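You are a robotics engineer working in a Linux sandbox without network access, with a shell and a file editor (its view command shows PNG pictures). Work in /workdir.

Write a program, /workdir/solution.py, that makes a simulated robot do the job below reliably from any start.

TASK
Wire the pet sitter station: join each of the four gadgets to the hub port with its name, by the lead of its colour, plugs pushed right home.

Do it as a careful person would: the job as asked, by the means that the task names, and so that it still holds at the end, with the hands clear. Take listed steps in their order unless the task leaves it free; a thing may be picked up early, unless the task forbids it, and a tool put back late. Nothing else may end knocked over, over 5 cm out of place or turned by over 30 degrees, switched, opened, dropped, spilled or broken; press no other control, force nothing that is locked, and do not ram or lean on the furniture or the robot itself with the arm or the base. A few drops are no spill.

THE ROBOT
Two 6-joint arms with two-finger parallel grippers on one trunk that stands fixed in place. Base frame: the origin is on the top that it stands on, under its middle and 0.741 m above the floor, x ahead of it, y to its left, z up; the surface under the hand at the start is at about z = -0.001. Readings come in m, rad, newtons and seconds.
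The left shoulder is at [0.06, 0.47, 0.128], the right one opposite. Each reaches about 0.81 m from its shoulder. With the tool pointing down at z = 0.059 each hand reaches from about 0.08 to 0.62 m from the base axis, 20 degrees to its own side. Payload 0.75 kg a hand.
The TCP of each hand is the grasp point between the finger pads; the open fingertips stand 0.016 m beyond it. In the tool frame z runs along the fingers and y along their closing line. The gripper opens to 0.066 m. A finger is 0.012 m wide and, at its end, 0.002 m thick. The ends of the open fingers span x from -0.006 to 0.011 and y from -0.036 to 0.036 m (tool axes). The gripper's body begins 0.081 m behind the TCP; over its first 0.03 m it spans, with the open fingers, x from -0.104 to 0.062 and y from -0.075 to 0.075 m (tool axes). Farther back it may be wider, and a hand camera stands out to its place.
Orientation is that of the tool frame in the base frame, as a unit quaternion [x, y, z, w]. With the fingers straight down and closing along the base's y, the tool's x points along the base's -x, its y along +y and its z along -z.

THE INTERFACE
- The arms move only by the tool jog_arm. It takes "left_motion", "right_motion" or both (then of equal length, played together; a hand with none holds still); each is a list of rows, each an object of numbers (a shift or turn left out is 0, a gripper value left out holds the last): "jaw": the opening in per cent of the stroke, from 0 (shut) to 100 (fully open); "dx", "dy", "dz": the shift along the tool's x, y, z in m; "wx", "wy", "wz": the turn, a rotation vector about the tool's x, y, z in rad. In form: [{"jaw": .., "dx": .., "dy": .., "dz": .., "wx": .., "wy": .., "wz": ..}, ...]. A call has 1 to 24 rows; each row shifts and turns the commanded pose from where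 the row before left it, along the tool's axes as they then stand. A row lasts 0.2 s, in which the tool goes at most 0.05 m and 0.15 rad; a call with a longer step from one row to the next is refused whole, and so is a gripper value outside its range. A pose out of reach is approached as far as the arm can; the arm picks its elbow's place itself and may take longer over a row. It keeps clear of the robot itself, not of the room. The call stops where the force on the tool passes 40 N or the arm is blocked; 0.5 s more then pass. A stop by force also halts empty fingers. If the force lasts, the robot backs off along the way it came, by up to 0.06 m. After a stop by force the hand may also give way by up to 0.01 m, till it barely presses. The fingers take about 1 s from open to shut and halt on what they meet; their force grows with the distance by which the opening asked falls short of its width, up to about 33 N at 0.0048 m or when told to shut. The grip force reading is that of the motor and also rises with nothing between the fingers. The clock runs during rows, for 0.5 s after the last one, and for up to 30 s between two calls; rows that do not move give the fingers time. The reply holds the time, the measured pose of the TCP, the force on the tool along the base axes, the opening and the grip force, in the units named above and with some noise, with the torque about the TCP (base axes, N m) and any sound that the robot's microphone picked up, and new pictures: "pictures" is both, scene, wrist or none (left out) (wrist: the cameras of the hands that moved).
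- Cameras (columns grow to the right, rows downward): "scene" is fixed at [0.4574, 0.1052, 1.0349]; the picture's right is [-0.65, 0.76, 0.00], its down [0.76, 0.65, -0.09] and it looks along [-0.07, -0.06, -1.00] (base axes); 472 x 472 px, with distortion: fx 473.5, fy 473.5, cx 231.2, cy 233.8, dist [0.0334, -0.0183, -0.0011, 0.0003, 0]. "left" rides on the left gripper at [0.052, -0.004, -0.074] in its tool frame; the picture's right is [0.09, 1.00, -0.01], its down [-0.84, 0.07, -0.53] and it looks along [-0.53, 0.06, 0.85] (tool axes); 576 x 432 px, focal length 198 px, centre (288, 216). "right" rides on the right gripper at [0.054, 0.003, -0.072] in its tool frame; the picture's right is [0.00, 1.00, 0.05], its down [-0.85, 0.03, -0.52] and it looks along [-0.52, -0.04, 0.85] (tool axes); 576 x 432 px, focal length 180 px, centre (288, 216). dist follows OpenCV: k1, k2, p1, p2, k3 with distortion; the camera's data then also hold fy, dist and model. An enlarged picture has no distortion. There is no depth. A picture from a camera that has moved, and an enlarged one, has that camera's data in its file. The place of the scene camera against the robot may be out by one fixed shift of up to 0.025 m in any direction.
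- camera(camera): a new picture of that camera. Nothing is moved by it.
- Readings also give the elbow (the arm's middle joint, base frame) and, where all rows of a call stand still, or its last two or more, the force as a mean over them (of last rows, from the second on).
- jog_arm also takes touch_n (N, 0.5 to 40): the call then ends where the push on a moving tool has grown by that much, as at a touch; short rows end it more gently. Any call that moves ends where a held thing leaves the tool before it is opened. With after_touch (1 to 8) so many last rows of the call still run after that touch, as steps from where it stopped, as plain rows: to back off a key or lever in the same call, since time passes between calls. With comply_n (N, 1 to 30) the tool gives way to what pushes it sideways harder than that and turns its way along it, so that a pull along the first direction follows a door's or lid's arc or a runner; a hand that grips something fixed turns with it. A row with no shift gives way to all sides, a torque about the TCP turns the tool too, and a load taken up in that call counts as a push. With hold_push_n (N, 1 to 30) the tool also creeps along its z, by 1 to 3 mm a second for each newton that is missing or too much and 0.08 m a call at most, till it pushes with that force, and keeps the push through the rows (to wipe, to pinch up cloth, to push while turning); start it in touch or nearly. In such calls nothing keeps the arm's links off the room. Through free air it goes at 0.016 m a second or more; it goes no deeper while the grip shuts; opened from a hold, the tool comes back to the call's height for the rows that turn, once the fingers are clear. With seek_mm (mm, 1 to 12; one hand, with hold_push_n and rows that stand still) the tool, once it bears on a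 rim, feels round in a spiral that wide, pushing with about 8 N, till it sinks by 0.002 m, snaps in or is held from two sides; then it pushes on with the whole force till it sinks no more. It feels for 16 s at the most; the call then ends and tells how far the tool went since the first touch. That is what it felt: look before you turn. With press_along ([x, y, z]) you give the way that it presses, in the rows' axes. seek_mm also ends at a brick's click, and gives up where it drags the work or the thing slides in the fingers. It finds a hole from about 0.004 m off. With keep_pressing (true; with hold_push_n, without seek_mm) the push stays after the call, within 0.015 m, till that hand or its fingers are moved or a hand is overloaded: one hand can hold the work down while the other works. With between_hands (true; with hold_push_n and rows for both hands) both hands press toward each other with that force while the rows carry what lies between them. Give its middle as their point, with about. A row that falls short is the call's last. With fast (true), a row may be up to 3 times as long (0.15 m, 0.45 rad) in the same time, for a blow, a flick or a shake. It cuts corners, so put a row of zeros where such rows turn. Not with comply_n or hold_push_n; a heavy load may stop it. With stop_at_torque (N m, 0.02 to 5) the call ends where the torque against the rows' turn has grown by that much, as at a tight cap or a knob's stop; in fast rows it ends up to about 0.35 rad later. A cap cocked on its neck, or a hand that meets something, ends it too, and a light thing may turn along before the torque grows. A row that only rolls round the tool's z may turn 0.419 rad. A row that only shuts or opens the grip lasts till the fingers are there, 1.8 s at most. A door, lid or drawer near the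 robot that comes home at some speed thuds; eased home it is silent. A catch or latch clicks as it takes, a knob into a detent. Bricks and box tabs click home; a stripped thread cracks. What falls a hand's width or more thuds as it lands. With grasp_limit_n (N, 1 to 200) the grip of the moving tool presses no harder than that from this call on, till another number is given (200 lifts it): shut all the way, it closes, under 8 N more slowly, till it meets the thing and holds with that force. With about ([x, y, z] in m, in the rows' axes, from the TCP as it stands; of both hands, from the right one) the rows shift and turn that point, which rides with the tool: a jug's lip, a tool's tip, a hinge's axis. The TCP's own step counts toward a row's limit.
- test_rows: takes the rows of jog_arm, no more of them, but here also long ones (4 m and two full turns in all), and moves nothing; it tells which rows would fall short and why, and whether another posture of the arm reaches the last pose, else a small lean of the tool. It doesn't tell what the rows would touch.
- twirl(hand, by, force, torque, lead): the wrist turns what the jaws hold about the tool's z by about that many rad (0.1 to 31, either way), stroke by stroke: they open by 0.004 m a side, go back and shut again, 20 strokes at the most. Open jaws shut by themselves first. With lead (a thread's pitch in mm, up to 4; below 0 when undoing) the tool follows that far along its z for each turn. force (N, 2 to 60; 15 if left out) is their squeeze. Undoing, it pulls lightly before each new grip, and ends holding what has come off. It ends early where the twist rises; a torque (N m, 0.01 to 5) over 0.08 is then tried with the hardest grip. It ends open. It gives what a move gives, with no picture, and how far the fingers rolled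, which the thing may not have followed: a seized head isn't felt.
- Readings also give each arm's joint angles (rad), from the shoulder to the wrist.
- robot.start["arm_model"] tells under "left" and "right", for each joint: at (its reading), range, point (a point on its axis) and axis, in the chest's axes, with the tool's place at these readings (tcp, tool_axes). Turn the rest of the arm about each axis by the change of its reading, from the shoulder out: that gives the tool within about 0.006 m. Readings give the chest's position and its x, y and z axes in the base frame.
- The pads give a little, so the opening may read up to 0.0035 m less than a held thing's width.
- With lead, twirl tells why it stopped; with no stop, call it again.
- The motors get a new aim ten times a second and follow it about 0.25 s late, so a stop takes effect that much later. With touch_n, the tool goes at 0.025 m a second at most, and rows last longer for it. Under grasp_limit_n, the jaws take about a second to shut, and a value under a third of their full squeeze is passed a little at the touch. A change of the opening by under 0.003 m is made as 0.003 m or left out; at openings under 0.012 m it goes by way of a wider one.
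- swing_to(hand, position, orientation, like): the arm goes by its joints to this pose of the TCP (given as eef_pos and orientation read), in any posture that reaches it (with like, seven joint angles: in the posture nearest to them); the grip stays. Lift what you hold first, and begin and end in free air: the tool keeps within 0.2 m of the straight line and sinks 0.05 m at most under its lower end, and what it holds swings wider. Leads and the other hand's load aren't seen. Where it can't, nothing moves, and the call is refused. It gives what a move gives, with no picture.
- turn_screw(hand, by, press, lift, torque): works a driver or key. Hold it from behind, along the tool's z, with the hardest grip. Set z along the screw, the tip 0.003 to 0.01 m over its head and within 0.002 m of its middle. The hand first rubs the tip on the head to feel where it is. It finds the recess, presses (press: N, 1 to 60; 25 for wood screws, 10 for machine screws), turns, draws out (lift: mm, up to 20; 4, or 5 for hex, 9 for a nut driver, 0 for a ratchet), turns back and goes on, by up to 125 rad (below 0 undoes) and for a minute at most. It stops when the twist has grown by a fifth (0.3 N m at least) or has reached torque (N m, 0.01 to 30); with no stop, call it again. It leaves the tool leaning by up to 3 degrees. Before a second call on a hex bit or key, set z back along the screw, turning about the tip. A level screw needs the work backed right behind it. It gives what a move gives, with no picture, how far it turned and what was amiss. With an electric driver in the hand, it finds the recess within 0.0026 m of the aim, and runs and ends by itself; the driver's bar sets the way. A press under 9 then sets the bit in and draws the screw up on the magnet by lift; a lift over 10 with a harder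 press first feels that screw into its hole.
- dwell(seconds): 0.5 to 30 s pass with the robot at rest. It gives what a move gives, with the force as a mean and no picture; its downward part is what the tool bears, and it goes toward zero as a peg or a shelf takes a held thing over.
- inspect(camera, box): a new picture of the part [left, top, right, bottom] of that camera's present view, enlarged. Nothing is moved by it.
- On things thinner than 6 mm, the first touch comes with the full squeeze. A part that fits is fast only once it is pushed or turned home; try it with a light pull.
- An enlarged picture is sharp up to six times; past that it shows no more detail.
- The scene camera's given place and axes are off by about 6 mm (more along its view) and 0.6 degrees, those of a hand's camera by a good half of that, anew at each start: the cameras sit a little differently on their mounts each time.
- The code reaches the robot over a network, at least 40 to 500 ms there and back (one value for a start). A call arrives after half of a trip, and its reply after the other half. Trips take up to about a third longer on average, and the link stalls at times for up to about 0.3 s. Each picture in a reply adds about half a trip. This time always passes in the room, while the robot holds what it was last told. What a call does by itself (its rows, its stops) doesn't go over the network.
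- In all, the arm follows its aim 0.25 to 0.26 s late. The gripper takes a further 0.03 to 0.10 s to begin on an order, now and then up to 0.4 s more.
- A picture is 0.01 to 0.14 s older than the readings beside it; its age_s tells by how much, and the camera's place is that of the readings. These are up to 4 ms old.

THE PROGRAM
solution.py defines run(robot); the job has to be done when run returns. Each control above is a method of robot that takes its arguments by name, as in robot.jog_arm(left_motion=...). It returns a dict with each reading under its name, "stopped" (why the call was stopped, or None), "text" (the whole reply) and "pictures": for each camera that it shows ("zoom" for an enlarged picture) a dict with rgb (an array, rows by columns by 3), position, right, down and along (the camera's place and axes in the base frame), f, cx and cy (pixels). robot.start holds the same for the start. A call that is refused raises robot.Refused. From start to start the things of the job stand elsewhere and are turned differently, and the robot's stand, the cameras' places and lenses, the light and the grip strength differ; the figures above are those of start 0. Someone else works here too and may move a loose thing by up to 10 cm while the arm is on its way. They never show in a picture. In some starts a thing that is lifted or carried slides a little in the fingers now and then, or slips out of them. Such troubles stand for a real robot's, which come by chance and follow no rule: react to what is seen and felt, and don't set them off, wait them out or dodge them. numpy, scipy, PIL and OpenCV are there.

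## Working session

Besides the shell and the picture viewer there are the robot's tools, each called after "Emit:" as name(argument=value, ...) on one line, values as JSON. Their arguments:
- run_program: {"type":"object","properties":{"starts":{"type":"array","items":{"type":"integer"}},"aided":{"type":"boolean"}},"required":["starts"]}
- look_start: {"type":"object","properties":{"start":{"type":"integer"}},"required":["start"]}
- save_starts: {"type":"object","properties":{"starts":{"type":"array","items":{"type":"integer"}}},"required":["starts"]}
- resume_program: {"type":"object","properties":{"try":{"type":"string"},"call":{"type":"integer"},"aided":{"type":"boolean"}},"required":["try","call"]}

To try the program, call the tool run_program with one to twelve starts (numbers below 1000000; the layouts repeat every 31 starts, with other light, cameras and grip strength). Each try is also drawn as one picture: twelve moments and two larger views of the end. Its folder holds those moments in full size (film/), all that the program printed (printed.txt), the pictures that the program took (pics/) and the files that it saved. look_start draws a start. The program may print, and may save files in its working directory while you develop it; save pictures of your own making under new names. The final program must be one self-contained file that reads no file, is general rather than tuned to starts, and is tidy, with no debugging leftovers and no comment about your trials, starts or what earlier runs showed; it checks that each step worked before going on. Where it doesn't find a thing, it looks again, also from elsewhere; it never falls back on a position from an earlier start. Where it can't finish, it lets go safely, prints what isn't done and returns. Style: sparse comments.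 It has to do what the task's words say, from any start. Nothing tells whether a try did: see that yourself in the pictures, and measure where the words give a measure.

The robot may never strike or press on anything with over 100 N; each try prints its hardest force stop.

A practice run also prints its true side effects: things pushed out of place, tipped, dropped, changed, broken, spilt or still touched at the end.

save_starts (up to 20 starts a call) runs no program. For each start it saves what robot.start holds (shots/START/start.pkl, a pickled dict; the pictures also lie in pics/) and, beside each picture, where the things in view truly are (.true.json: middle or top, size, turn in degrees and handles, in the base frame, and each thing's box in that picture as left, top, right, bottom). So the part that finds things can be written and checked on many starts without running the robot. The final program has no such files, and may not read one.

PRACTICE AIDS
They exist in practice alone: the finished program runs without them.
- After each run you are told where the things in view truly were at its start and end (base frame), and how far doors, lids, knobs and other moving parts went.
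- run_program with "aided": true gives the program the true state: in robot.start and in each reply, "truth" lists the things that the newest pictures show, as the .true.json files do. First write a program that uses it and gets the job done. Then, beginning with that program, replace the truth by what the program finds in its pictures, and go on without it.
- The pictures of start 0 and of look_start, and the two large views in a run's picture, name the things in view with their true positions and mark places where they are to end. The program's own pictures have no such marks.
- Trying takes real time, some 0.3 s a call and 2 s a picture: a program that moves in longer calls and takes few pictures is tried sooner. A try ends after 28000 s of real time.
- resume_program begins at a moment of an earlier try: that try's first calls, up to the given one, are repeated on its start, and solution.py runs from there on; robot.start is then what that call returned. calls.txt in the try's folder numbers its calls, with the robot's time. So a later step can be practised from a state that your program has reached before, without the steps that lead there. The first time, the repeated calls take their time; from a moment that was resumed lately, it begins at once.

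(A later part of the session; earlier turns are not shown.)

```bash
cd /workdir && cat p/6plan.py p/rec.py
```

```text
# ---------------------------------------------------------------- what to do next, with which hand and grip

# A plug goes to its port, or first to a spot: out of another lead's way, or to where a hand can take it on.
# Poses are in the station frame; take and leave are small turns of the grip about the plug.
Step = namedtuple('Step', 'port colour plug hand grip take leave spot')
Shove = namedtuple('Shove', 'hand tool direction length')


def grip(pitch, reverse):
    """The tool in the plug's frame. Pitch leans it toward the tip; unless reversed, its camera looks at the tip."""
    pinch = shift(np.interp(pitch, (0, 0.3), (0.022, 0.026)), 0, -0.003)
    return pinch @ turn('y', -pitch) @ turn('x', np.pi) @ turn('z', np.pi * reverse) @ shift(-0.0036, 0, -0.0156)


def levelled(plug):
    return shift(*apply(plug, (0.021, 0, 0))) @ turn('z', yaw_of(plug)) @ shift(-0.021)


def ramp(value, free, limit):
    """A cost that grows from 0 at free to 1 at the limit, and on from there."""
    return np.maximum((value - free) / (limit - free), 0) ** 2


def mate_of(index):
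    return next(other for other, port in enumerate(PORTS) if port[0] == PORTS[index][0] and other != index)


def spans_others(index):
    return abs(mate_of(index) - index) > 1


def gap_to(points, others):
    """How near each set of others comes to any of the points, seen from above."""
    if not len(points):
        return np.ones(others.shape[:-2])
    return cKDTree(points[:, :2]).query(others[..., :2])[0].min(-1)


def body_of(plugs):
    return apply(plugs, box((-0.003, 0.012, 0.026), (0,), (0,)))


def way(start, end):
    return np.linspace(start, end, 50, axis=-2)


class Planner:
    # The two long leads have to pass each other, so they go first, the black one always on top.
    ORDER = (7, 3, 4, 5, 1, 0, 2, 6)
    PITCH, REVERSE = combinations(np.arange(-36, 37, 4) * DEG, (False, True))
    GRIPS = grip(PITCH, REVERSE)
    ROLL, YAW = np.array([(roll, 0) for roll in (0, -10, 10, -18, 18)] + [(0, yaw) for yaw in (-10, 10, -20, 20, -30, 30)]).T * DEG
    LEANS = shift(0.023) @ turn('z', YAW) @ turn('x', ROLL) @ shift(-0.023)
    RELAY = 3.0
    # Where the station can be pushed, and which way. Lengthwise pushes are the hardest, so it is drawn near first.
    SIDES = [[(0, -296, 28, 180)], [(0, 302, 28, 180)],
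             [(-76, -318, 9, 90), (-71, 228, 64, 90)], [(-72, 312, 28, -90), (-56, -132, 102, -90)],
             [(-64, -270, 28, 0)], [(-84, 270, 28, 0)]]

    def __init__(self, scene, hands):
        self.scene, self.hands = scene, hands
        self.setbacks, self.relays, self.shoves = [], Counter(), Counter()
        self.plugs, self.queue = {}, []
        self.places, self.place = {}, None

    def failures(self, index):
        return sum(step.port == index for step in self.setbacks)

    def misgivings(self, hand, index):
        """Cost of each grip for being like one that has failed."""
        return sum(norm(rotvec(inv(step.grip) @ self.GRIPS), axis=1) < 5 * DEG
                   for step in self.setbacks if step.port == index and step.hand is hand)

    def crowding(self, tools, opening):
        """Cost of how near the hand comes to the station, the board and the plugs that are in."""
        def gap(points):
            points = apply(tools, points).astype(np.float32)
            nearest = station_distance(points, self.scene.scale)
            for index in self.scene.seated:
                beyond = abs(points - self.scene.port(index)[:3, 3] * (0, 1, 0)) - (0.045, 0.008, 0.046)
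                nearest = np.minimum(nearest, beyond.max(-1))
            return nearest.min(-1), points[..., 2].min(-1)
        return 3 * ramp(gap(blade_points(opening))[0], 0.008, 0) + 3 * ramp(np.minimum(*gap(housing_points())), 0.02, 0.003)

    def effort(self, hand, tools, rolls=(-np.pi, np.pi)):
        """Cost of how near the arm comes to its limits."""
        readings = hand.reading_for(self.scene.station @ tools)
        q = joints(hand.side, readings)
        stretch = norm(to_wrist(hand.side, readings), axis=-1)
        margin = (np.minimum(q - LOW, HIGH - q) * (1, 4, 4, 1, 1, 0.6)).min(-1)
        able = (stretch < STRETCH + 0.004) & (margin > 0.04) & (q[..., 5] > rolls[0]) & (q[..., 5] < rolls[1])
        return np.where(able, 1.5 * ramp(stretch, 0.575, STRETCH) + 2 * ramp(margin, 0.2, 0.04), np.inf)

    def on_board(self, hand, plugs, moved=np.eye(4)):
        """For plugs lying there, the cost of each grip and the lean that goes with it."""
        if len(plugs) > 200:
            return [np.concatenate(halves) for halves in zip(*[self.on_board(hand, half) for half in np.array_split(plugs, 2)])]
        leans = slice(None if len(plugs) == 1 else 7)
        tools = plugs[:, None, None] @ (self.LEANS[leans, None] @ self.GRIPS)
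        cost = self.effort(hand, moved @ tools, (np.where(self.REVERSE, -2, -np.pi), np.where(self.REVERSE, np.pi, 0.2)))
        cost += (ramp(abs(self.ROLL), 0, 8 * DEG) + ramp(abs(self.YAW), 0, 12 * DEG))[leans, None]
        cost += ramp(abs(self.PITCH + 4 * DEG), 0, 35 * DEG) + 0.5 * self.REVERSE
        cameras = apply(tools[:, 0], [hand.mount[:3, 3]])[:, :, 0] + (0, 0, 0.04)
        sight = station_distance(np.linspace(cameras, plugs[:, None, :3, 3], 8)[:6], self.scene.scale).min(0)
        cost += 4 * np.minimum(ramp(sight, 0.008, -0.004), 1)[:, None]
        if len(plugs) > 1:
            cost[cost > cost.min(1, keepdims=True)] = np.inf
        able = np.isfinite(cost)
        if able.any():
            cost[able] += np.concatenate([self.crowding(part, 0.034) for part in np.array_split(tools[able], able.sum() // 500 + 1)])
        return cost.min(1), self.LEANS[cost.argmin(1)]

    def at_port(self, hand, index, moved=np.eye(4)):
        """The same for pushing a plug into this port. Only a round tip allows much of a lean."""
        colour = PORTS[index][0]
        rolls = np.linspace(-1, 1, 13) * (30 if len(TIP[colour]) == 1 else 4) * DEG
        home = self.scene.port(index) @ turn('x', rolls)[:, None] @ self.GRIPS[~self.REVERSE]
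        cost = self.effort(hand, moved @ shift((TIP_LENGTH[colour] + 12) * MM) @ home, (-np.pi, 0.2))
        cost += self.effort(hand, moved @ home) + self.crowding(home, 0.022) + ramp(abs(rolls), 0, rolls[-1])[:, None]
        # The cable's weight tips a plug in the fingers, so the next more upright pose has to be possible too.
        cost[:, 1:] = 0.6 * cost[:, 1:] + 0.4 * np.minimum(cost[:, :-1], cost[:, 1:] + 8)
        # Past the middle, this hand leaves the other no good place to hold the station.
        cost += 5 * ((hand.side > 0) == (index > 2))
        return np.where(self.REVERSE, np.inf, cost.min(0).repeat(2)), turn('x', rolls[cost.argmin(0)].repeat(2))

    def plan_places(self):
        """Choose where the station stands for each port, so that an arm reaches it well and it is seldom moved."""
        xs, ys = np.array([(0, 0)] + [(-0.03, y) for y in np.arange(-8, 9) * 0.015]).T
        moves = 2 * (xs != xs[:, None]) + 1.5 * (ys != ys[:, None]) + 15 * abs(ys - ys[:, None])
        total, paths = 0.8 * moves[0], [[]] * len(xs)
        for rank, index in enumerate(self.ORDER):
            if rank:
                origins = (total + moves).argmin(1)
                total, paths = (total + moves).min(1), [paths[k] for k in origins]
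            y = self.scene.port(index)[1, 3]
            total = total + 3 * abs(y + ys - self.plugs.get(index, shift(y=y))[1, 3]) + 100 * abs(ys) * (rank == 0)
            for k, moved in enumerate(shift(xs, ys)):
                total[k] += min(30, *[(self.at_port(hand, index, moved)[0] + 0.3 * np.minimum(
                    self.on_board(hand, shift(0.05, y, 0.007)[None], moved)[0], 15)).min() for hand in self.hands])
            paths = [path + [k] for k, path in enumerate(paths)]
        best = paths[(total + moves[0]).argmin()]
        self.places = dict(zip(self.ORDER, self.scene.home @ shift(xs[best], ys[best])))
        self.place = self.places[self.ORDER[0]]
        say('places', *['%s%d' % ('p' * bool(xs[k]), round(ys[k] / MM)) for k in best], '%.0f' % (total + moves[0]).min())  #DBG

    def moved(self, index):
        """How the station will have moved from where it is when this port's turn comes."""
        return inv(self.place) @ self.places[index]

    def litter(self, colour):
        """Points of the other leads."""
        return np.vstack([points for other, points in self.scene.cables.items() if other != colour])

    def assign(self):
        """Give each loose plug its port, and put these ports in order."""
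        self.plugs = {}
        for colour in COLOURS:
            ports = [index for index in self.ORDER if PORTS[index][0] == colour and index not in self.scene.filled]
            plugs = list(self.scene.loose[colour])
            if len(plugs) == 1:
                ports.sort(key=lambda index: abs(self.scene.port(index)[1, 3] - plugs[0][1, 3]))
            elif plugs and spans_others(ports[0]):
                ports.sort()
                plugs.sort(key=lambda plug: apply(plug, (0.06, 0, 0))[1])
            else:
                plugs.sort(key=lambda plug: abs(self.scene.port(ports[0])[1, 3] - plug[1, 3]))
            self.plugs.update(zip(ports, plugs))
        self.queue = sorted(self.plugs, key=lambda index: (self.failures(index) // 4, self.ORDER.index(index)))

    def course(self, index):
        """Where the plug in this port and its half of the cable will lie in the end."""
        port, end = self.scene.port(index), self.scene.port(mate_of(index))
        t = np.linspace(0, 0.5, 30)[:, None]
        for reach in np.arange(0.05, 0.3, 0.005):
            a, b, d, c = [apply(T, (0.042 + x, 0, 0)) for T in (port, end) for x in (0, reach)]
            curve = (1 - t) ** 3 * a + 3 * t * (1 - t) * ((1 - t) * b + t * c) + t ** 3 * d
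            if 2 * norm(np.diff(curve, axis=0), axis=1).sum() > CABLE_LENGTH * MM:
                break
        return np.vstack([np.linspace(port[:3, 3], a, 8), curve])

    def in_the_way(self, plugs, index, earlier):
        """From 0 up, how far plugs bound for index would be covered or shut in by the lead in the earlier port."""
        body = body_of(plugs)
        courses = apply(np.stack([self.moved(earlier), self.moved(index)]), self.course(earlier))
        looped = self.ORDER.index(mate_of(earlier)) < self.ORDER.index(index)
        risks = [ramp(gap_to(courses[1, :16], body), 0.042, 0.025) + looped * ramp(gap_to(np.vstack(courses), body), 0.03, 0.012)]
        if spans_others(index) and spans_others(earlier):
            side, limits = np.sign(index - earlier), list(courses[:, 0, 1])
            if mate_of(index) == self.ORDER[0] != earlier:
                limits += [(side * body_of(plug)[:, 1]).max() * side for plug in self.scene.loose[PORTS[earlier][0]]]
            elif mate_of(index) != self.ORDER[0] == earlier:
                # Leave room for the first lead's other plug, which will wait between.
                limits = [limits[0] + 0.105 * side]
            risks += [ramp((side * (body[..., 1] - limit)).min(-1), 0.045, 0.028) for limit in limits]
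        return np.minimum(risks, 1).sum(0)

    def trouble(self, plugs, index):
        """Cost of leaving plugs there till their turn comes."""
        return sum((self.RELAY if rank else 15) * self.in_the_way(plugs, index, earlier)
                   for rank, earlier in enumerate(self.queue[:self.queue.index(index)])) + np.zeros(len(plugs))

    def spots(self, plug, index):
        """Places to lay a plug down on its way to the port, with the cost of going and of staying there."""
        colour, mate, goal = PORTS[index][0], mate_of(index), (self.moved(index) @ self.scene.port(index))[1, 3]
        ys = np.arange(-0.396, 0.4, 0.012) + self.scene.middle
        ys = ys[abs(ys - (plug[1, 3] + goal) / 2) < abs(plug[1, 3] - goal) / 2 + 0.21]
        x, y, yaw = combinations((0.03, 0.042, 0.055, 0.07, 0.09, 0.11, 0.13), ys, np.arange(-80, 81, 20) * DEG)
        spots = shift(x, y, 7 * MM * self.scene.scale) @ turn('z', yaw)
        body, here = body_of(spots), body_of(plug)[2]
        cost = 3 * (np.hypot(x - plug[0, 3], y - plug[1, 3]) + 1.1 * np.hypot(x - 0.05, y - goal)) + ramp(x, 0.045, 0.025)
        cost += 4 * ramp(gap_to(self.litter(colour), body), 0.03, 0.012)
        sooner = {PORTS[earlier][0] for earlier in self.queue[:self.queue.index(index)]}
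        for other in set(COLOURS) - {colour}:
            crossed = gap_to(self.scene.cables[other], way(here, body[:, 2])[:, 3:]) < 0.005
            cost += crossed * (0.5 if other not in sooner or colour == 'black' else 25 if other == 'black' else 4)
        anchor = np.array([0.2, here[1], 0])
        if mate in self.scene.filled:
            anchor[1] = self.scene.port(mate)[1, 3]
        else:
            for other, lying in self.plugs.items():
                if other != index:
                    cost += 4 * np.minimum(ramp(gap_to(body_of(lying), way(body[:, 2], anchor)), 0.035, 0.015), 1)
        beside = body_of(self.plugs.get(mate, self.scene.port(mate)))[2, 1]
        apart = (body[:, 2, 1] - beside) * np.sign(here[1] - beside)
        cost += 3 * ramp(np.hypot(x, apart), 0.27, 0.33) + 4 * ramp(abs(apart), 0.045, 0.025)
        cost += (20 if spans_others(index) else 6) * (apart < 0.028)
        if spans_others(index) and colour in sooner:
            cost += 3 * ramp(np.hypot(x, y - (self.moved(mate) @ self.scene.port(mate))[1, 3]), 0.25, 0.31)
        bend = abs(yaw - np.arctan2(anchor[1] - y, anchor[0] - x))
        cost += bend ** 2 + 2 * ramp(bend, 45 * DEG, 80 * DEG)
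        trouble = self.trouble(spots, index)
        best = np.union1d(cost.argsort()[:800], (cost + trouble).argsort()[:400])
        return spots[best], cost[best], trouble[best]

    def relays_for(self, plug, index):
        """Spots for a plug, each hand's costs and leans there, and the cost of the rest of the way by each spot."""
        spots, cost, trouble = self.spots(plug, index)
        tables = {hand: self.on_board(hand, spots) for hand in self.hands}
        finish = {hand: self.at_port(hand, index, self.moved(index))[0] + trouble[:, None] for hand in self.hands}
        rest = np.full((len(spots), 1), np.inf)
        for _ in range(3):
            onward = [table + np.minimum(finish[hand], (table + rest).min(0)) for hand, (table, _) in tables.items()]
            rest = (self.RELAY + cost + np.min(onward, (0, 2)))[:, None]
        return spots, tables, rest

    def route(self, index):
        """The first step on the cheapest way to bring a plug into its port."""
        colour, plug = PORTS[index][0], self.plugs[index]
        takes = {hand: [part[0] for part in self.on_board(hand, plug[None])] for hand in self.hands}
        ports = {hand: self.at_port(hand, index, self.moved(index)) for hand in self.hands}
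        options = [(np.inf, None)]
        for hand in self.hands:
            takes[hand][0] += self.misgivings(hand, index)
            total = takes[hand][0] + ports[hand][0] + self.trouble(plug[None], index)
            g = total.argmin()
            options.append((total[g], Step(index, colour, plug, hand, self.GRIPS[g], takes[hand][1][g], ports[hand][1][g], None)))
        floor = min(takes[hand][0].min() for hand in self.hands) + min(ports[hand][0].min() for hand in self.hands)
        reluctance = 2 * max(self.relays[index] - 1, 0)
        if min(cost for cost, _ in options) > floor + self.RELAY + reluctance:
            spots, tables, rest = self.relays_for(plug, index)
            for hand, (table, leans) in tables.items():
                total = takes[hand][0] + table + rest + reluctance
                s, g = np.unravel_index(total.argmin(), total.shape)
                options.append((total[s, g], Step(index, colour, plug, hand, self.GRIPS[g], takes[hand][1][g], leans[s, g], spots[s])))
        say('#route', index, [round(float(o[0]), 1) for o in options[1:]])  #DBG
        return min(options, key=lambda option: option[0])[1]

    def resting_place(self, step, plug):
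        """The step that lays the held plug down where it can be taken up again well."""
        if step.port not in self.queue:
            self.queue.insert(0, step.port)
        spots, tables, rest = self.relays_for(plug, step.port)
        table, leans = tables[step.hand]
        g = abs(self.GRIPS - step.grip).sum((1, 2)).argmin()
        s = (np.minimum(rest[:, 0], 100) + np.minimum(table[:, g], 1000) + 5 * norm((spots - plug)[:, :2, 3], axis=1)).argmin()
        return step._replace(spot=spots[s], leave=leans[s, g])

    def reseat(self, index):
        """The step that takes hold of a plug which is in its port, but not known to be home."""
        options = []
        for hand in self.hands:
            cost, leans = self.at_port(hand, index)
            cost = cost + self.misgivings(hand, index) + ramp(abs(self.PITCH + 4 * DEG), 0, 35 * DEG)
            g = cost.argmin()
            options.append((cost[g], Step(index, PORTS[index][0], shift(0.003) @ self.scene.port(index), hand,
                                          self.GRIPS[g], leans[g], leans[g], None)))
        return min(options, key=lambda option: option[0])[1]

    def make_room(self):
        """A step that takes a plug out of the way of the next lead, if one has to go and can."""
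        for index in self.queue[1:]:
            if self.in_the_way(self.plugs[index], index, self.queue[0]) > 0.5 and self.relays[index] < 5:
                step = self.route(index)
                if step and step.spot is not None:
                    return step
        return None

    def next_task(self):
        """A step with a plug or a shove of the station; None if neither helps."""
        self.assign()
        if not self.places:
            self.plan_places()
        for index in self.scene.filled - self.scene.seated:
            if self.failures(index) < 6:
                return self.shove() or self.reseat(index)
        for _ in self.plugs:
            task = self.shove() or self.make_room()
            if not task:
                self.place = self.places[self.queue[0]]
                task = self.shove() or self.route(self.queue[0])
            if isinstance(task, Step) and task.spot is not None:
                self.relays[task.port] += 1
            if task:
                return task
            self.queue.append(self.queue.pop(0))
        return self.tidy_up()

    def tidy_up(self):
        self.place = self.scene.home
        return self.shove()

    def clear_height(self, start, goal):
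        """The least height of the TCP at which a plug can be carried from one tool pose to the other."""
        low, high = sorted((start[1, 3], goal[1, 3]))
        over_leads = any(low - 0.015 < self.scene.port(index)[1, 3] < high + 0.015 for index in self.scene.filled)
        tools = np.array([blend(start, goal, t) for t in np.linspace(0, 1, 25)])
        for height in np.arange(0.095 if over_leads else 0.055, 0.17, 0.015):
            tools[:, 2, 3] = height
            if self.crowding(tools, 0.02).max() < 0.5:
                break
        return height

    def way_in(self, plug, colour, grasp):
        """Where along the plug, and how wide open, the fingers come down clear of other leads."""
        half = WIDTH[colour] * MM * self.scene.scale / 2
        own, foreign = [apply(inv(plug), np.c_[points, np.zeros(len(points))])
                        for points in (self.scene.cables[colour], self.litter(colour))]
        eye = (inv(self.scene.station @ plug) @ self.scene.camera)[:3, 3]
        smear, options = 0.005 + 0.007 * abs(eye[1] / eye[2]), []
        for along in np.array([0, -10, -20, -32, 16, 26]) * MM:
            body = half if along <= 0 else 0.004
            x, y, _ = np.vstack([foreign, own[abs(own[:, 1]) > body + smear]]).T
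            crowding = self.crowding(plug @ shift([0, along]) @ grasp, 0.03).max() + 0.5 * (along > 0)
            for gap in (0.009, 0.006, 0.004):
                count = np.sum((abs(x - 0.023 - along) < 0.008) & (abs(y) < body + gap + 0.005))
                options.append((0.2 * min(count, 20) + 30 * abs(along) + 100 * (0.009 - gap) + crowding, along, 2 * (body + gap)))
        _, along, across = min(options)
        askew = np.arcsin(abs(grasp[0, 1]))
        return along, across / np.cos(askew) + 0.008 * np.tan(askew)

    def hold(self, hand, pusher, index):
        """Where this hand's shut fingers press the station down while its partner, at pusher, pushes a plug in."""
        tops = [(-32, -168, 116), (-38, 270, 118)] + [(-32, y, 70) for y in range(-70, 71, 20)]
        k, lean, bearing, roll = combinations(range(len(tops)), np.arange(15, 56, 10) * DEG,
                                              hand.side * np.array([30, 60, 90]) * DEG, np.arange(12) * 30 * DEG)
        points = np.array(tops)[k] * MM * self.scene.scale
        tools = shift(*points.T) @ turn('z', bearing) @ turn('y', np.pi - lean) @ turn('z', roll) @ shift(-0.0036, 0, -0.0156)
        cost = self.effort(hand, tools) + self.crowding(shift(z=0.009) @ tools, 0)
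        cost += 3 * ramp(norm(to_wrist(hand.side, self.scene.station @ tools), axis=1), 0.54, STRETCH)
        shape = np.vstack([blade_points(0.03), housing_points()])
        ways = np.array([(0, hand.side * np.cos(a), np.sin(a)) for a in np.arange(-20, 51, 10) * DEG]).T
        swept = apply(np.stack([pusher, shift(z=0.06) @ pusher]), shape).reshape(-1, 3)
        apart = ((swept @ ways).min(0) - (apply(tools, shape) @ ways).max(1)).max(1)
        cost += 4 * ramp(apart, 0.05, 0.015) + 15 * abs(points[:, 1] - self.scene.port(index)[1, 3]) + ramp(lean, 0, 45 * DEG)
        b = cost.argmin()  #DBG
        say('#hold', tops[k[b]], np.round(np.array([lean[b], bearing[b], roll[b]]) / DEG), 'apart %.3f cost %.1f' % (apart[b], cost[b]))  #DBG
        return tools[cost.argmin()]

    def shove(self):
        """The next push that brings the station toward its place, if it needs one."""
        stage = len(self.scene.seated)
        lean, aslant, roll = combinations(np.array([13, 25, 35, 45]) * DEG, np.arange(-40, 41, 20) * DEG, np.arange(12) * 30 * DEG)
        for sides in self.SIDES:
            options = []
            for side in sides:
                touch = shift(*np.array(side[:3]) * MM * self.scene.scale) @ turn('z', side[3] * DEG)
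                hand, direction = self.hands[int(side[1] < 0)], touch[:3, 0]
                length = min((inv(self.scene.station @ touch) @ self.place @ touch)[0, 3], 0.11)
                if length < 0.012 or self.shoves[side, stage] > 3:
                    continue
                tools = touch @ turn('x', aslant) @ turn('y', np.pi - lean) @ turn('z', roll) @ shift(-0.0036, 0, -0.0156)
                cost = self.crowding(shift(*-0.012 * direction) @ tools, 0) + 2 * abs(lean - 25 * DEG) + 3 * abs(aslant) + 2 * abs(np.sin(roll))
                cost += sum(self.effort(hand, shift(*along * direction) @ tools) for along in (-0.021, length + 0.03))
                lever = abs(apply(inv(self.scene.station @ touch), shoulder(hand.side))[1])
                cost += 3 * ramp(lever, 0.29, 0.335) + 0.5 * self.shoves[side, stage] ** 3 + (side != sides[0])
                b = cost.argmin(); say('#side', side, '%.3f %.1f' % (lever, cost[b]), np.round(np.array([lean[b], aslant[b], roll[b]]) / DEG))  #DBG
                if np.isfinite(cost.min()):
                    options.append((cost.min(), side, Shove(hand, tools[cost.argmin()], direction, length)))
            if options:
                _, side, shove = min(options, key=lambda option: option[0])
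                self.shoves[side, stage] += 1
                return shove
        return None
import pickle
np.set_printoptions(precision=1,suppress=True,linewidth=200)
MAXFAIL=9
SABOTAGE={3,1,5,7}
def six(T): return np.r_[T[:3,3]/MM,rotvec(T)/DEG].round(1)
class Rec:
    def __init__(s,robot): s.r=robot; s.start=robot.start; s.Refused=robot.Refused; s.log=[('start',{},robot.start,None)]; s.hands=[]; s.f=open('log.txt','w'); s.n=0
    def __getattr__(s,n):
        def f(**k):
            r=getattr(s.r,n)(**k); q=dict(r); q['pictures']={c:dict({a:b for a,b in p.items() if a!='rgb'},jpg=cv2.imencode('.jpg',p['rgb'][...,::-1],[cv2.IMWRITE_JPEG_QUALITY,97])[1]) for c,p in r.get('pictures',{}).items()}; s.log.append((n,k,q,{h.name:dict(aim=h.aim.copy(),mount=h.mount,opening=h.opening,offset=h.offset.copy(),tilt=h.tilt) for h in s.hands}))
            if r.get('heard') and r['heard']!='snap': s.say('SOUND',r['heard'])
            return r
        return f
    def say(s,*a): print('%d'%(len(s.log)-1),*a,file=s.f,flush=True)
    def save(s):
        pickle.dump(s.log,open('log.pkl','wb'))
def begin(robot):
    global REC; REC=Rec(robot); return REC
def say(*a): REC.say(*a)
def mark(**k): list(REC.log[-1][2]['pictures'].values())[0].update(k)
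def describe(st):
    REC.step=st
    g=np.argmin(abs(Planner.GRIPS-st.grip).sum((1,2))); f=lambda T:''.join('%s%d'%(c,v) for c,v in zip('xz',six(T)[[3,5]]) if abs(v)>0.5)
    REC.log[-1][2]['step']=dict(st._asdict(),hand=st.hand.name)
    return '%s%d (%d,%d,%d) '%(st.colour,st.port,*six(st.plug)[[0,1,5]])+'%s%s%d%s/%s'%(st.hand.name[0].upper(),'r' if Planner.REVERSE[g] else '',round(Planner.PITCH[g]/DEG),f(st.take),f(st.leave))+('' if st.spot is None else '>(%d,%d,%d)'%tuple(six(st.spot)[[0,1,5]]))
def snapshot(job):
    sc=job.scene; im=np.ascontiguousarray(sc.rgb[...,::-1].astype('u1'))
    for c,P in [(c,P) for c in COLOURS for P in sc.loose[c]]+[(PORTS[i][0],sc.port(i)) for i in sc.filled]:
        for part in plug_parts(c,sc.scale): cv2.polylines(im,[cv2.convexHull((apply(P,part)[:,1::-1]*1000+(500-sc.middle*1000,80)).round().astype('i4'))],True,(0,255,255),1)
    cv2.putText(im,str(len(REC.log)-1),(5,25),0,0.9,(255,255,255),2); cv2.imwrite('survey%02d.jpg'%REC.n,im); REC.n+=1
    mark(state=dict(station=sc.station.copy(),scale=sc.scale,camera=sc.camera,loose=dict(sc.loose),cables=dict(sc.cables),filled=set(sc.filled),seated=set(sc.seated),tried=set(sc.tried),home=sc.home,calibrated=True,place=job.planner.place,places=job.planner.places))
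    say('#survey q%.2f s%.3f'%(sc.q[0],sc.scale),six(sc.station),sc.scores[-4:])
```

```bash
cd /workdir && cat p/5hand.py p/1geo.py p/2model.py
```

```text
# ---------------------------------------------------------------- one arm with its camera

class Hand:
    """Poses are true ones: the readings, set right by what the hand's camera last saw."""
    STROKE = 0.066
    # Aimed farther than this beyond where it is, in m or in rad of its first joint, the arm counts as blocked.
    OVERSHOOT, OVERTURN = 0.074, 0.12
    STIFFNESS = np.array([81, 250, 250, 53, 82, 20])
    FRICTION = np.array([0.005, 0.014, 0.009, 0.005, 0.004, 0.004])
    SAG = np.array([0, -0.019, -0.009, 0, 0, 0])
    LAG = SAG + np.outer((-1, 1), FRICTION)
    PARK = np.array([-0.3, -0.4, 1.7, 0, 1.8, -2.2])

    def __init__(self, robot, name):
        self.robot, self.name, self.side = robot, name, SIDE[name]
        self.note(robot.start)
        self.aim = joints(self.side, self.read)
        self.lag = self.LAG.copy()
        self.lens = View(robot.start['pictures'][name])
        self.given_mount = inv(self.read) @ self.lens.pose
        self.mount = fit_mount(self.lens, self.given_mount, self.opening)
        self.offset, self.tilt = np.zeros(3), np.eye(4)
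        self.partner, self.snapped = None, False

    def note(self, reply):
        self.read = shift(*reply[self.name + '_eef_pos'])
        self.read[:3, :3] = Rotation.from_quat(reply[self.name + '_orientation']).as_matrix()
        self.force = np.array(reply.get(self.name + '_mean force', reply[self.name + '_wrist_force']))
        self.opening = reply[self.name + '_width']

    @property
    def angles(self):
        return joints(self.side, self.read)

    @property
    def pose(self):
        T = self.tilt @ self.read
        T[:3, 3] = self.read[:3, 3] + self.offset
        return T

    def seen_at(self, T):
        self.offset = T[:3, 3] - self.read[:3, 3]
        self.tilt = spin(rotvec(T @ inv(self.read)))

    def reading_for(self, T):
        R = inv(self.tilt) @ T
        R[..., :3, 3] = T[..., :3, 3] - self.offset
        return R

    def angles_for(self, T):
        return joints(self.side, within_reach(self.side, self.reading_for(T)))

    @staticmethod
    def load(q):
        """The shoulder's sag and friction grow with the arm's reach."""
        return np.array([1, 2 * (UPPER_ARM * np.sin(q[1] + BEND) + FOREARM * np.sin(q[1] + q[2])), 1, 1, 1, 1]).clip(0.3)

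    def present_lag(self):
        return np.clip((self.aim - self.angles) / self.load(self.angles), -0.06, 0.04)

    def play(self, aims, opening=None, **options):
        """Command these joint angles in turn, at least one row for each."""
        rows = []
        for aim in np.clip(aims, LOW, HIGH):
            for count in itertools.count(1):
                path = forward(self.side, np.linspace(self.aim, aim, count + 1))
                steps = inv(path[:-1]) @ path[1:]
                if norm(steps[:, :3, 3], axis=1).max() < 0.04 and norm(rotvec(steps), axis=1).max() < 0.145:
                    break
            for step in np.c_[steps[:, :3, 3], rotvec(steps)].tolist():
                rows.append(dict(zip(('dx', 'dy', 'dz', 'wx', 'wy', 'wz'), step)))
            self.aim = aim
        if opening is not None:
            rows[0]['jaw'] = float(np.clip(100 * opening / self.STROKE, 0, 100))
        for i in range(0, len(rows), 24):
            reply = self.robot.jog_arm(**{self.name + '_motion': rows[i:i + 24]}, **options)
            self.note(reply)
            self.partner.note(reply)
            self.snapped |= 'snap' in str(reply.get('heard'))
            if reply['stopped'] or 'out of reach' in reply['text']:
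                self.aim, self.partner.aim = self.angles, self.partner.angles
                raise Stopped(f"{self.name} arm stopped: {reply['stopped'] or 'out of reach'}")
        return reply

    def follow(self, path, opening=None):
        """Take the joints along a path, each aimed ahead by what its friction holds it back."""
        at, aim, aims = self.angles, self.aim, []
        start, way = at, np.zeros(6, int)
        for q in path:
            moving = abs(q - at) > 0.0005
            way = np.where(moving, q > at, way)
            lag = self.lag[way, range(6)] * self.load(q)
            if not aims:
                aims.append(np.where(moving, at + lag, aim))
            aim, at = np.where(moving, q + lag, aim), np.where(moving, q, at)
            aims.append(aim)
        self.play(aims + [aim] * 2, opening)
        lag = self.present_lag()
        for j in np.flatnonzero((self.angles - start) * (2 * way - 1) > 0.002):
            self.lag[way[j], j] += 0.5 * (lag[j] - self.lag[way[j], j])

    def line(self, start, goal, pace):
        step = inv(start) @ goal
        count = int(max(norm(step[:3, 3]) / pace, norm(rotvec(step)) / 0.12)) + 1
        path = np.array([self.angles_for(blend(start, goal, t)) for t in np.arange(1, count + 1) / count])
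        path[::-1, 5] = np.unwrap(path[::-1, 5])
        return path

    def onward(self, goal, pace):
        """A straight line from here that does not roll the wrist the long way round."""
        path = self.line(self.pose, goal, pace)
        path[:, 5] = np.unwrap(np.r_[self.aim[5], path[:, 5]])[1:]
        return path

    def move(self, goal, pace=0.015, opening=None):
        self.follow(self.onward(goal, pace), opening)

    def travel(self, goal, height, opening=None):
        """Up to that height, across, and straight down to the goal."""
        def raised(T):
            return shift(z=max(height - T[2, 3], 0)) @ T
        up, down = self.onward(raised(self.pose), 0.02), self.line(raised(goal), goal, 0.018)
        across = np.linspace(up[-1], down[0], int(abs((down[0] - up[-1]) * (22, 15, 15, 8, 8, 8)).max()) + 2)
        self.follow(np.vstack([up, across, down]), opening)

    def park(self):
        if not np.array_equal(self.aim, self.PARK):
            if abs(self.present_lag() - self.SAG).max() > 0.03:
                self.relax()
            self.follow(np.vstack([self.onward(shift(z=max(0.18 - self.pose[2, 3], 0)) @ self.pose, 0.025), self.PARK]))
            T = forward(self.side, self.PARK)
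            # Rows are relative; one absolute move keeps the reckoned aim equal to the robot's own.
            with suppress(self.robot.Refused):
                self.note(self.robot.swing_to(hand=self.name, position=T[:3, 3].tolist(),
                                              orientation=Rotation.from_matrix(T[:3, :3]).as_quat().tolist(),
                                              like=np.insert(self.PARK, 2, 0).tolist()))
                self.aim, self.lag = self.PARK, self.LAG.copy()

    def run_up(self, goal, offset, tolerance):
        """Reach the goal from an offset with every joint sliding, which repeats closely enough to be trimmed."""
        q = self.onward(goal, 1)[-1]
        ahead = joints(self.side, shift(*-np.asarray(offset)) @ forward(self.side, q)) - q
        way = (ahead > 0).astype(int)
        sign = 2 * way - 1
        stroke = sign * np.maximum(abs(ahead) * min(0.03 / abs(ahead[:5]).max(), 1), 0.005).clip(max=0.03)
        for _ in range(4):
            aim = q + self.lag[way, range(6)] * self.load(q)
            self.play([aim - stroke - 2.4 * sign * self.FRICTION] * 2 + [aim - t * stroke for t in (1, .6, .3, .1, 0, 0, 0)])
            self.lag[way, range(6)] = self.present_lag()
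            say('#runup', six(self.pose)[:3] - six(goal)[:3], ((self.aim - self.angles) * 1000).round(), way)  #DBG
            if norm(np.cross(self.pose[:3, 3] - goal[:3, 3], offset)) < tolerance * norm(offset):
                break

    def carry_on(self, offset, rows):
        """Shift the tool without turning any joint back into its play."""
        lead, share = self.lead_to(self.aim + self.onward(shift(*offset) @ self.pose, 1)[-1] - self.angles)
        aim = self.angles + share * lead
        return self.play(list(np.linspace(self.aim, aim, rows + 1)[1:]) + [aim] * 2)

    def relax(self):
        self.play(np.linspace(self.aim, self.angles + self.SAG * self.load(self.angles), 5))

    def jaws(self, opening):
        self.play([self.aim] * 2, opening)

    def strain(self, force):
        """How far the soft joints must be aimed past their places for the tool to exert a force."""
        return jacobian(self.side, self.angles).T @ force / self.STIFFNESS

    def lead_to(self, aim):
        """How far an aim lies ahead of the joints, within the first joint's strength, and the share of it that may last."""
        lead = aim - self.angles
        lead[0] = np.clip(lead[0], -self.OVERTURN, self.OVERTURN)
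        overshoot = norm(forward(self.side, self.angles + lead)[:3, 3] - self.read[:3, 3])
        return lead, self.OVERSHOOT / max(overshoot, self.OVERSHOOT)

    def look(self, points=None):
        """A picture with the fingers masked; given points, one enlarged around them."""
        if points is None:
            view = View(self.robot.camera(camera=self.name)['pictures'][self.name])
        else:
            uv = self.lens.pixels(inv(self.pose @ self.mount), points)
            low = np.clip(uv.min(0), 0, self.lens.size - 40)
            high = np.clip(uv.max(0), low + 40, self.lens.size)
            view = View(self.robot.inspect(camera=self.name, box=np.r_[low, high].astype(int).tolist())['pictures']['zoom'])
        self.read = view.pose @ inv(self.given_mount)
        view.hide(inv(self.mount), finger_parts(self.opening), view.focal / 200 + 1)
        return view
"""Wire the pet sitter station: each gadget to the hub port of its name, by the lead of its colour."""
import itertools
from collections import Counter, namedtuple
from contextlib import suppress

import cv2
import numpy as np
from numpy.linalg import inv, norm
from scipy.spatial import cKDTree
from scipy.spatial.transform import Rotation

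MM = 0.001
DEG = np.pi / 180


# ---------------------------------------------------------------- poses (4 x 4, single or stacked)

def shift(x=0.0, y=0.0, z=0.0):
    p = np.stack(np.broadcast_arrays(x, y, z), -1)
    T = np.tile(np.eye(4), p.shape[:-1] + (1, 1))
    T[..., :3, 3] = p
    return T


def turn(axis, angle):
    T = np.tile(np.eye(4), np.shape(angle) + (1, 1))
    i, j = {'x': (1, 2), 'y': (2, 0), 'z': (0, 1)}[axis]
    T[..., i, i] = T[..., j, j] = np.cos(angle)
    T[..., j, i] = np.sin(angle)
    T[..., i, j] = -np.sin(angle)
    return T


def spin(vector):
    T = np.eye(4)
    T[:3, :3] = cv2.Rodrigues(np.asarray(vector, float))[0]
    return T


def rotvec(T):
    return Rotation.from_matrix(T[..., :3, :3]).as_rotvec()


def yaw_of(T):
    return np.arctan2(T[..., 1, 0], T[..., 0, 0])


def apply(T, points):
    moved = np.asarray(points) @ np.swapaxes(T[..., :3, :3], -1, -2)
    return moved + (T[:3, 3] if T.ndim == 2 else T[..., None, :3, 3])


def nudge(T, x, pivot=np.zeros(3)):
    D = spin(x[3:6])
    D[:3, 3] = x[:3] + pivot - D[:3, :3] @ pivot
    return T @ D


def blend(A, B, t):
    T = A @ spin(t * rotvec(inv(A) @ B))
    T[:3, 3] += t * (B[:3, 3] - A[:3, 3])
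    return T


def combinations(*axes):
    return [a.ravel() for a in np.meshgrid(*axes, indexing='ij')]


# ---------------------------------------------------------------- arm kinematics

SIDE = {'left': -1, 'right': 1}
UPPER_ARM, FOREARM, HAND, BEND = 0.3059, 0.3, 0.1997, 0.196
STRETCH = 0.601
LOW = np.array([-3.03, -1.75, BEND + 0.1, -3.03, 0.15, -3.035])
HIGH = np.array([3.03, 1.21, 3.05, 3.03, 2.18, 3.035])


def shoulder(side):
    return np.array([0.06, -0.47 * side, 0.128])


def links(side, q):
    base = shift(*shoulder(side)) @ turn('z', side * q[..., 0])
    elbow = base @ turn('y', q[..., 1] + BEND) @ shift(z=UPPER_ARM)
    wrist = elbow @ turn('y', q[..., 2] - BEND) @ shift(z=FOREARM)
    roll = turn('z', side * q[..., 3]) @ turn('y', q[..., 4]) @ turn('z', side * q[..., 5])
    return base, elbow, wrist, wrist @ roll @ shift(z=HAND)


def forward(side, q):
    return links(side, q)[-1]


def to_wrist(side, T):
    return T[..., :3, 3] - HAND * T[..., :3, 2] - shoulder(side)


def joints(side, T):
    w = to_wrist(side, T)
    waist = np.arctan2(w[..., 1], w[..., 0])
    bend = np.arccos(np.clip(((w * w).sum(-1) - UPPER_ARM ** 2 - FOREARM ** 2) / (2 * UPPER_ARM * FOREARM), -1, 1))
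    lift = np.arctan2(norm(w[..., :2], axis=-1), w[..., 2])
    lift = lift - np.arctan2(FOREARM * np.sin(bend), UPPER_ARM + FOREARM * np.cos(bend))
    M = turn('y', -lift - bend) @ turn('z', -waist) @ T
    return np.stack([side * waist, lift - BEND, bend + BEND, side * np.arctan2(M[..., 1, 2], M[..., 0, 2]),
                     np.arccos(np.clip(M[..., 2, 2], -1, 1)), side * np.arctan2(M[..., 2, 1], -M[..., 2, 0])], -1)


def jacobian(side, q):
    return (forward(side, q + 1e-5 * np.eye(6)) - forward(side, q))[:, :3, 3].T / 1e-5


def within_reach(side, T):
    """T, leaning toward the shoulder as little as the arm's length allows."""
    for _ in range(200):
        w = to_wrist(side, T)
        if norm(w) <= STRETCH and joints(side, T)[1] < HIGH[1] - 0.01:
            break
        axis = T[:3, :3].T @ np.cross(T[:3, 2], w)
        T = T @ spin(0.005 * axis / norm(axis))
    return T


# ---------------------------------------------------------------- shapes, in mm at nominal size
# Station frame: x out of the ported face, y along it from the hub's middle, z up from the board.
# Plug frame: x from the front of the body toward the cable, y across its width.

COLOURS = ('green', 'black', 'blue', 'red')
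PORTS = [('blue', -270), ('green', -168), ('green', -69), ('blue', -23),
         ('black', 23), ('red', 69), ('red', 165), ('black', 270)]
PORT_Z, BAR_Z, LABEL_Z = 39.8, 23.5, 59.6
HOLE = {'green': (4.6,), 'black': (6.6,), 'blue': (13.2, 9.2), 'red': (13.3, 5.7)}
TIP = {'green': (3.5,), 'black': (5.5,), 'blue': (12, 8), 'red': (12, 4.5)}
TIP_LENGTH = {'green': 14, 'black': 10, 'blue': 13, 'red': 9}
CABLE_LENGTH = 355
WIDTH = {'green': 14, 'black': 14, 'blue': 17, 'red': 18}
LABEL = {'green': ('SPEAKER', 5.5, (-16.82, -11.42, -6.04, -0.67, 5.33, 10.76, 16.26)),
         'black': ('TREATS', 6.65, (-16.54, -9.84, -2.99, 3.68, 9.58, 15.83)),
         'blue': ('CAMERA', 6.05, (-16.3, -9.9, -3.0, 3.62, 9.9, 16.07)),
         'red': ('LASER', 7.77, (-15.87, -8.47, -0.55, 7.23, 15.13))}
FONT = {
    'A': [(-12, 100, -49, 0, -28, 0, -19, 26, 19, 26, 28, 0, 49, 0, 12, 100), (0, 84, 14, 41, -14, 41)],
    'C': [(-15, 101, -30, 93, -42, 78, -47, 51, -42, 25, -28, 7, -8, -2, 15, -2, 35, 7, 47, 25, 31, 32, 21, 18, 4, 13,
           -14, 18, -26, 37, -25, 67, -14, 83, 3, 88, 18, 84, 28, 71, 46, 77, 35, 93, 12, 102)],
    'E': [(-41, 100, -41, 0, 41, 0, 41, 16, -20, 16, -20, 43, 33, 43, 33, 58, -20, 58, -20, 84, 38, 84, 38, 100)],
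    'K': [(-45, 100, -45, 0, -25, 0, -25, 36, -12, 46, 22, 0, 46, 0, 2, 57, 42, 100, 19, 100, -25, 55, -25, 100)],
    'L': [(-37, 100, -37, 0, 37, 0, 37, 16, -17, 16, -17, 100)],
    'M': [(-51, 100, -51, 0, -33, 0, -33, 80, -8, 0, 8, 0, 33, 80, 33, 0, 51, 0, 51, 100, 23, 100, 0, 24, -23, 100)],
    'P': [(-41, 100, -41, 0, -21, 0, -21, 35, 17, 37, 33, 47, 41, 66, 38, 83, 28, 94, 11, 100),
          (-21, 85, 13, 84, 21, 74, 20, 60, 9, 51, -21, 51)],
    'R': [(-45, 100, -45, 0, -25, 0, -25, 38, 0, 38, 23, 0, 46, 0, 19, 42, 36, 53, 42, 72, 34, 91, 12, 100),
          (-25, 84, 14, 83, 21, 75, 21, 63, 11, 54, -25, 54)],
    'S': [(-22, 98, -38, 84, -36, 61, -23, 50, 16, 39, 24, 28, 15, 15, -12, 15, -24, 29, -43, 25, -33, 7, -13, -1,
           13, -1, 35, 8, 43, 30, 33, 51, -14, 65, -20, 75, -11, 85, 13, 85, 21, 74, 40, 78, 31, 95, 4, 102)],
    'T': [(-43, 100, -43, 84, -10, 84, -10, 0, 10, 0, 10, 84, 43, 84, 43, 100)]}


def box(xs, ys, zs):
    return np.array(list(itertools.product(xs, ys, zs)), float)


def section(size):
    """Anticlockwise outline of a circle (diameter,) or a rectangle (width, height)."""
    if len(size) == 2:
        return np.array([(-1, -1), (1, -1), (1, 1), (-1, 1)]) * size / 2
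    a = np.arange(24) * np.pi / 12
    return np.c_[np.cos(a), np.sin(a)] * size[0] / 2


def rounded(width, height, radius):
    a = (np.arange(20) + 0.5) * np.pi / 10
    ring = np.c_[np.cos(a), np.sin(a)]
    return radius * ring + np.sign(ring) * (np.array([width, height]) / 2 - radius)


def loft(axis, *rings):
    return np.vstack([np.insert(ring, axis, at, 1) for at, ring in rings])


def plug_parts(colour, scale):
    """Body, boot and tip, each as the corners of a convex solid."""
    body, tip = rounded(WIDTH[colour] - 0.15, 13.85, 2.5), section(TIP[colour])
    parts = [loft(0, (0, body), (30, body)), loft(0, (30, section((8.7,))), (42, section((5.4,)))),
             loft(0, (0, tip), (-TIP_LENGTH[colour], tip))]
    return [part * MM * scale for part in parts]


def port_marks(colour, y, scale, lettering=True):
    """Outlines of the hole, the colour bar and the name, with the ink on their left."""
    shapes = [section(HOLE[colour]) + (y, PORT_Z), section((28, 4)) + (y, BAR_Z)]
    word, height, middles = LABEL[colour]
    for letter, middle in zip(word, middles if lettering else ()):
        shapes += [(np.reshape(s, (-1, 2)) - (0, 50)) * height / 100 + (y + middle, LABEL_Z) for s in FONT[letter]]
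    return [loft(0, (0, shape)) * MM * scale for shape in shapes]


def finger_parts(opening):
    """Both blades, then both roots, in the tool frame."""
    blade = [(8.4, .3, 15.6), (-1.2, .3, 15.6), (8.4, 1.8, 15.6), (-1.2, 1.8, 15.6),
             (-25.4, 6.75, -50), (18.65, 26.9, -38), (18.65, 6.75, -38)]
    root = [(18, 6, -38), (18, 27, -38), (27, 7, -47), (27, 29, -47), (31, 8, -57), (31, 29, -57),
            (22, 8, -66), (22, 29, -66), (-25.4, 6.75, -50), (-29, 7.5, -62), (-20, 8, -85), (-20, 29, -85)]
    return [(np.array(part) * MM + (0, opening / 2, 0)) * (1, sign, 1) for part in (blade, root) for sign in (1, -1)]


# middle x, middle y, depth, width, bottom, top, radius of the upright edges, colour
SOLIDS = [(-44.7, 0, 89.4, 636, 0, 15, 3, (90, 55, 30)),
          (-32, -270, 64, 64, 15, 72, 4, (200, 190, 180)),
          (-36, -168, 72, 72, 15, 116, 4, (130, 120, 115)),
          (-40, 0, 80, 190, 15, 70, 4, (205, 195, 180)),
          (-32, 165, 64, 64, 15, 72, 4, (190, 170, 140)),
          (-42, 270, 84, 84, 15, 76, 4, (95, 140, 115)),
          (-32, -270, 50, 50, 72, 118, 25, (205, 195, 185)),
          (-32, 165, 42, 42, 72, 106, 21, (50, 45, 42)),
          (-42, 270, 70, 70, 76, 118, 35, (150, 100, 55))]
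BOARD_SIZE, BOARD_COLOUR = (342, 864), (165, 140, 108)
# lower and upper corners, in the tool frame: slide rail, camera, bracket, wrist
HOUSING = [((-40, -75, -112), (18, 75, -83)), ((35, -25, -120), (72, 25, -72)),
           ((-120, -28, -140), (-65, 28, -94)), ((-65, -35, -190), (35, 35, -112))]


def station_parts(scale):
    return [loft(2, *[(z, rounded(depth, width, radius) + (x, y)) for z in (bottom, top)]) * MM * scale
            for x, y, depth, width, bottom, top, radius, _ in SOLIDS]


def edge_points(corners, count):
    return np.vstack([np.linspace(a, b, count) for a, b in itertools.combinations(corners, 2)])


def blade_points(opening):
    edges = [(0, 6), (1, 4), (2, 5), (3, 5)]
    along = np.array([0, 0.1, 0.2, 0.3, 0.42, 0.55, 0.7, 0.85, 1, 1.2])[:, None]
    return np.vstack([b[i] + along * (b[j] - b[i]) for b in finger_parts(opening)[:2] for i, j in edges])


def housing_points():
    return np.unique(np.vstack([edge_points(box(*zip(*part)), 3) for part in HOUSING]), axis=0) * MM


def station_distance(points, scale):
    """Distance of points in the station frame from the station; below zero inside it."""
    x, y, z = np.moveaxis(points.astype(np.float32) / np.float32(MM * scale), -1, 0)
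    nearest = np.inf
    for cx, cy, depth, width, _, top, radius, _ in SOLIDS:
        a, b = abs(x - cx) - depth / 2 + radius, abs(y - cy) - width / 2 + radius
        a = np.hypot(np.maximum(a, 0), np.maximum(b, 0)) + np.minimum(np.maximum(a, b), 0) - radius
        b = z - top
        nearest = np.minimum(nearest, np.hypot(np.maximum(a, 0), np.maximum(b, 0)) + np.minimum(np.maximum(a, b), 0))
    return nearest * MM * scale
```

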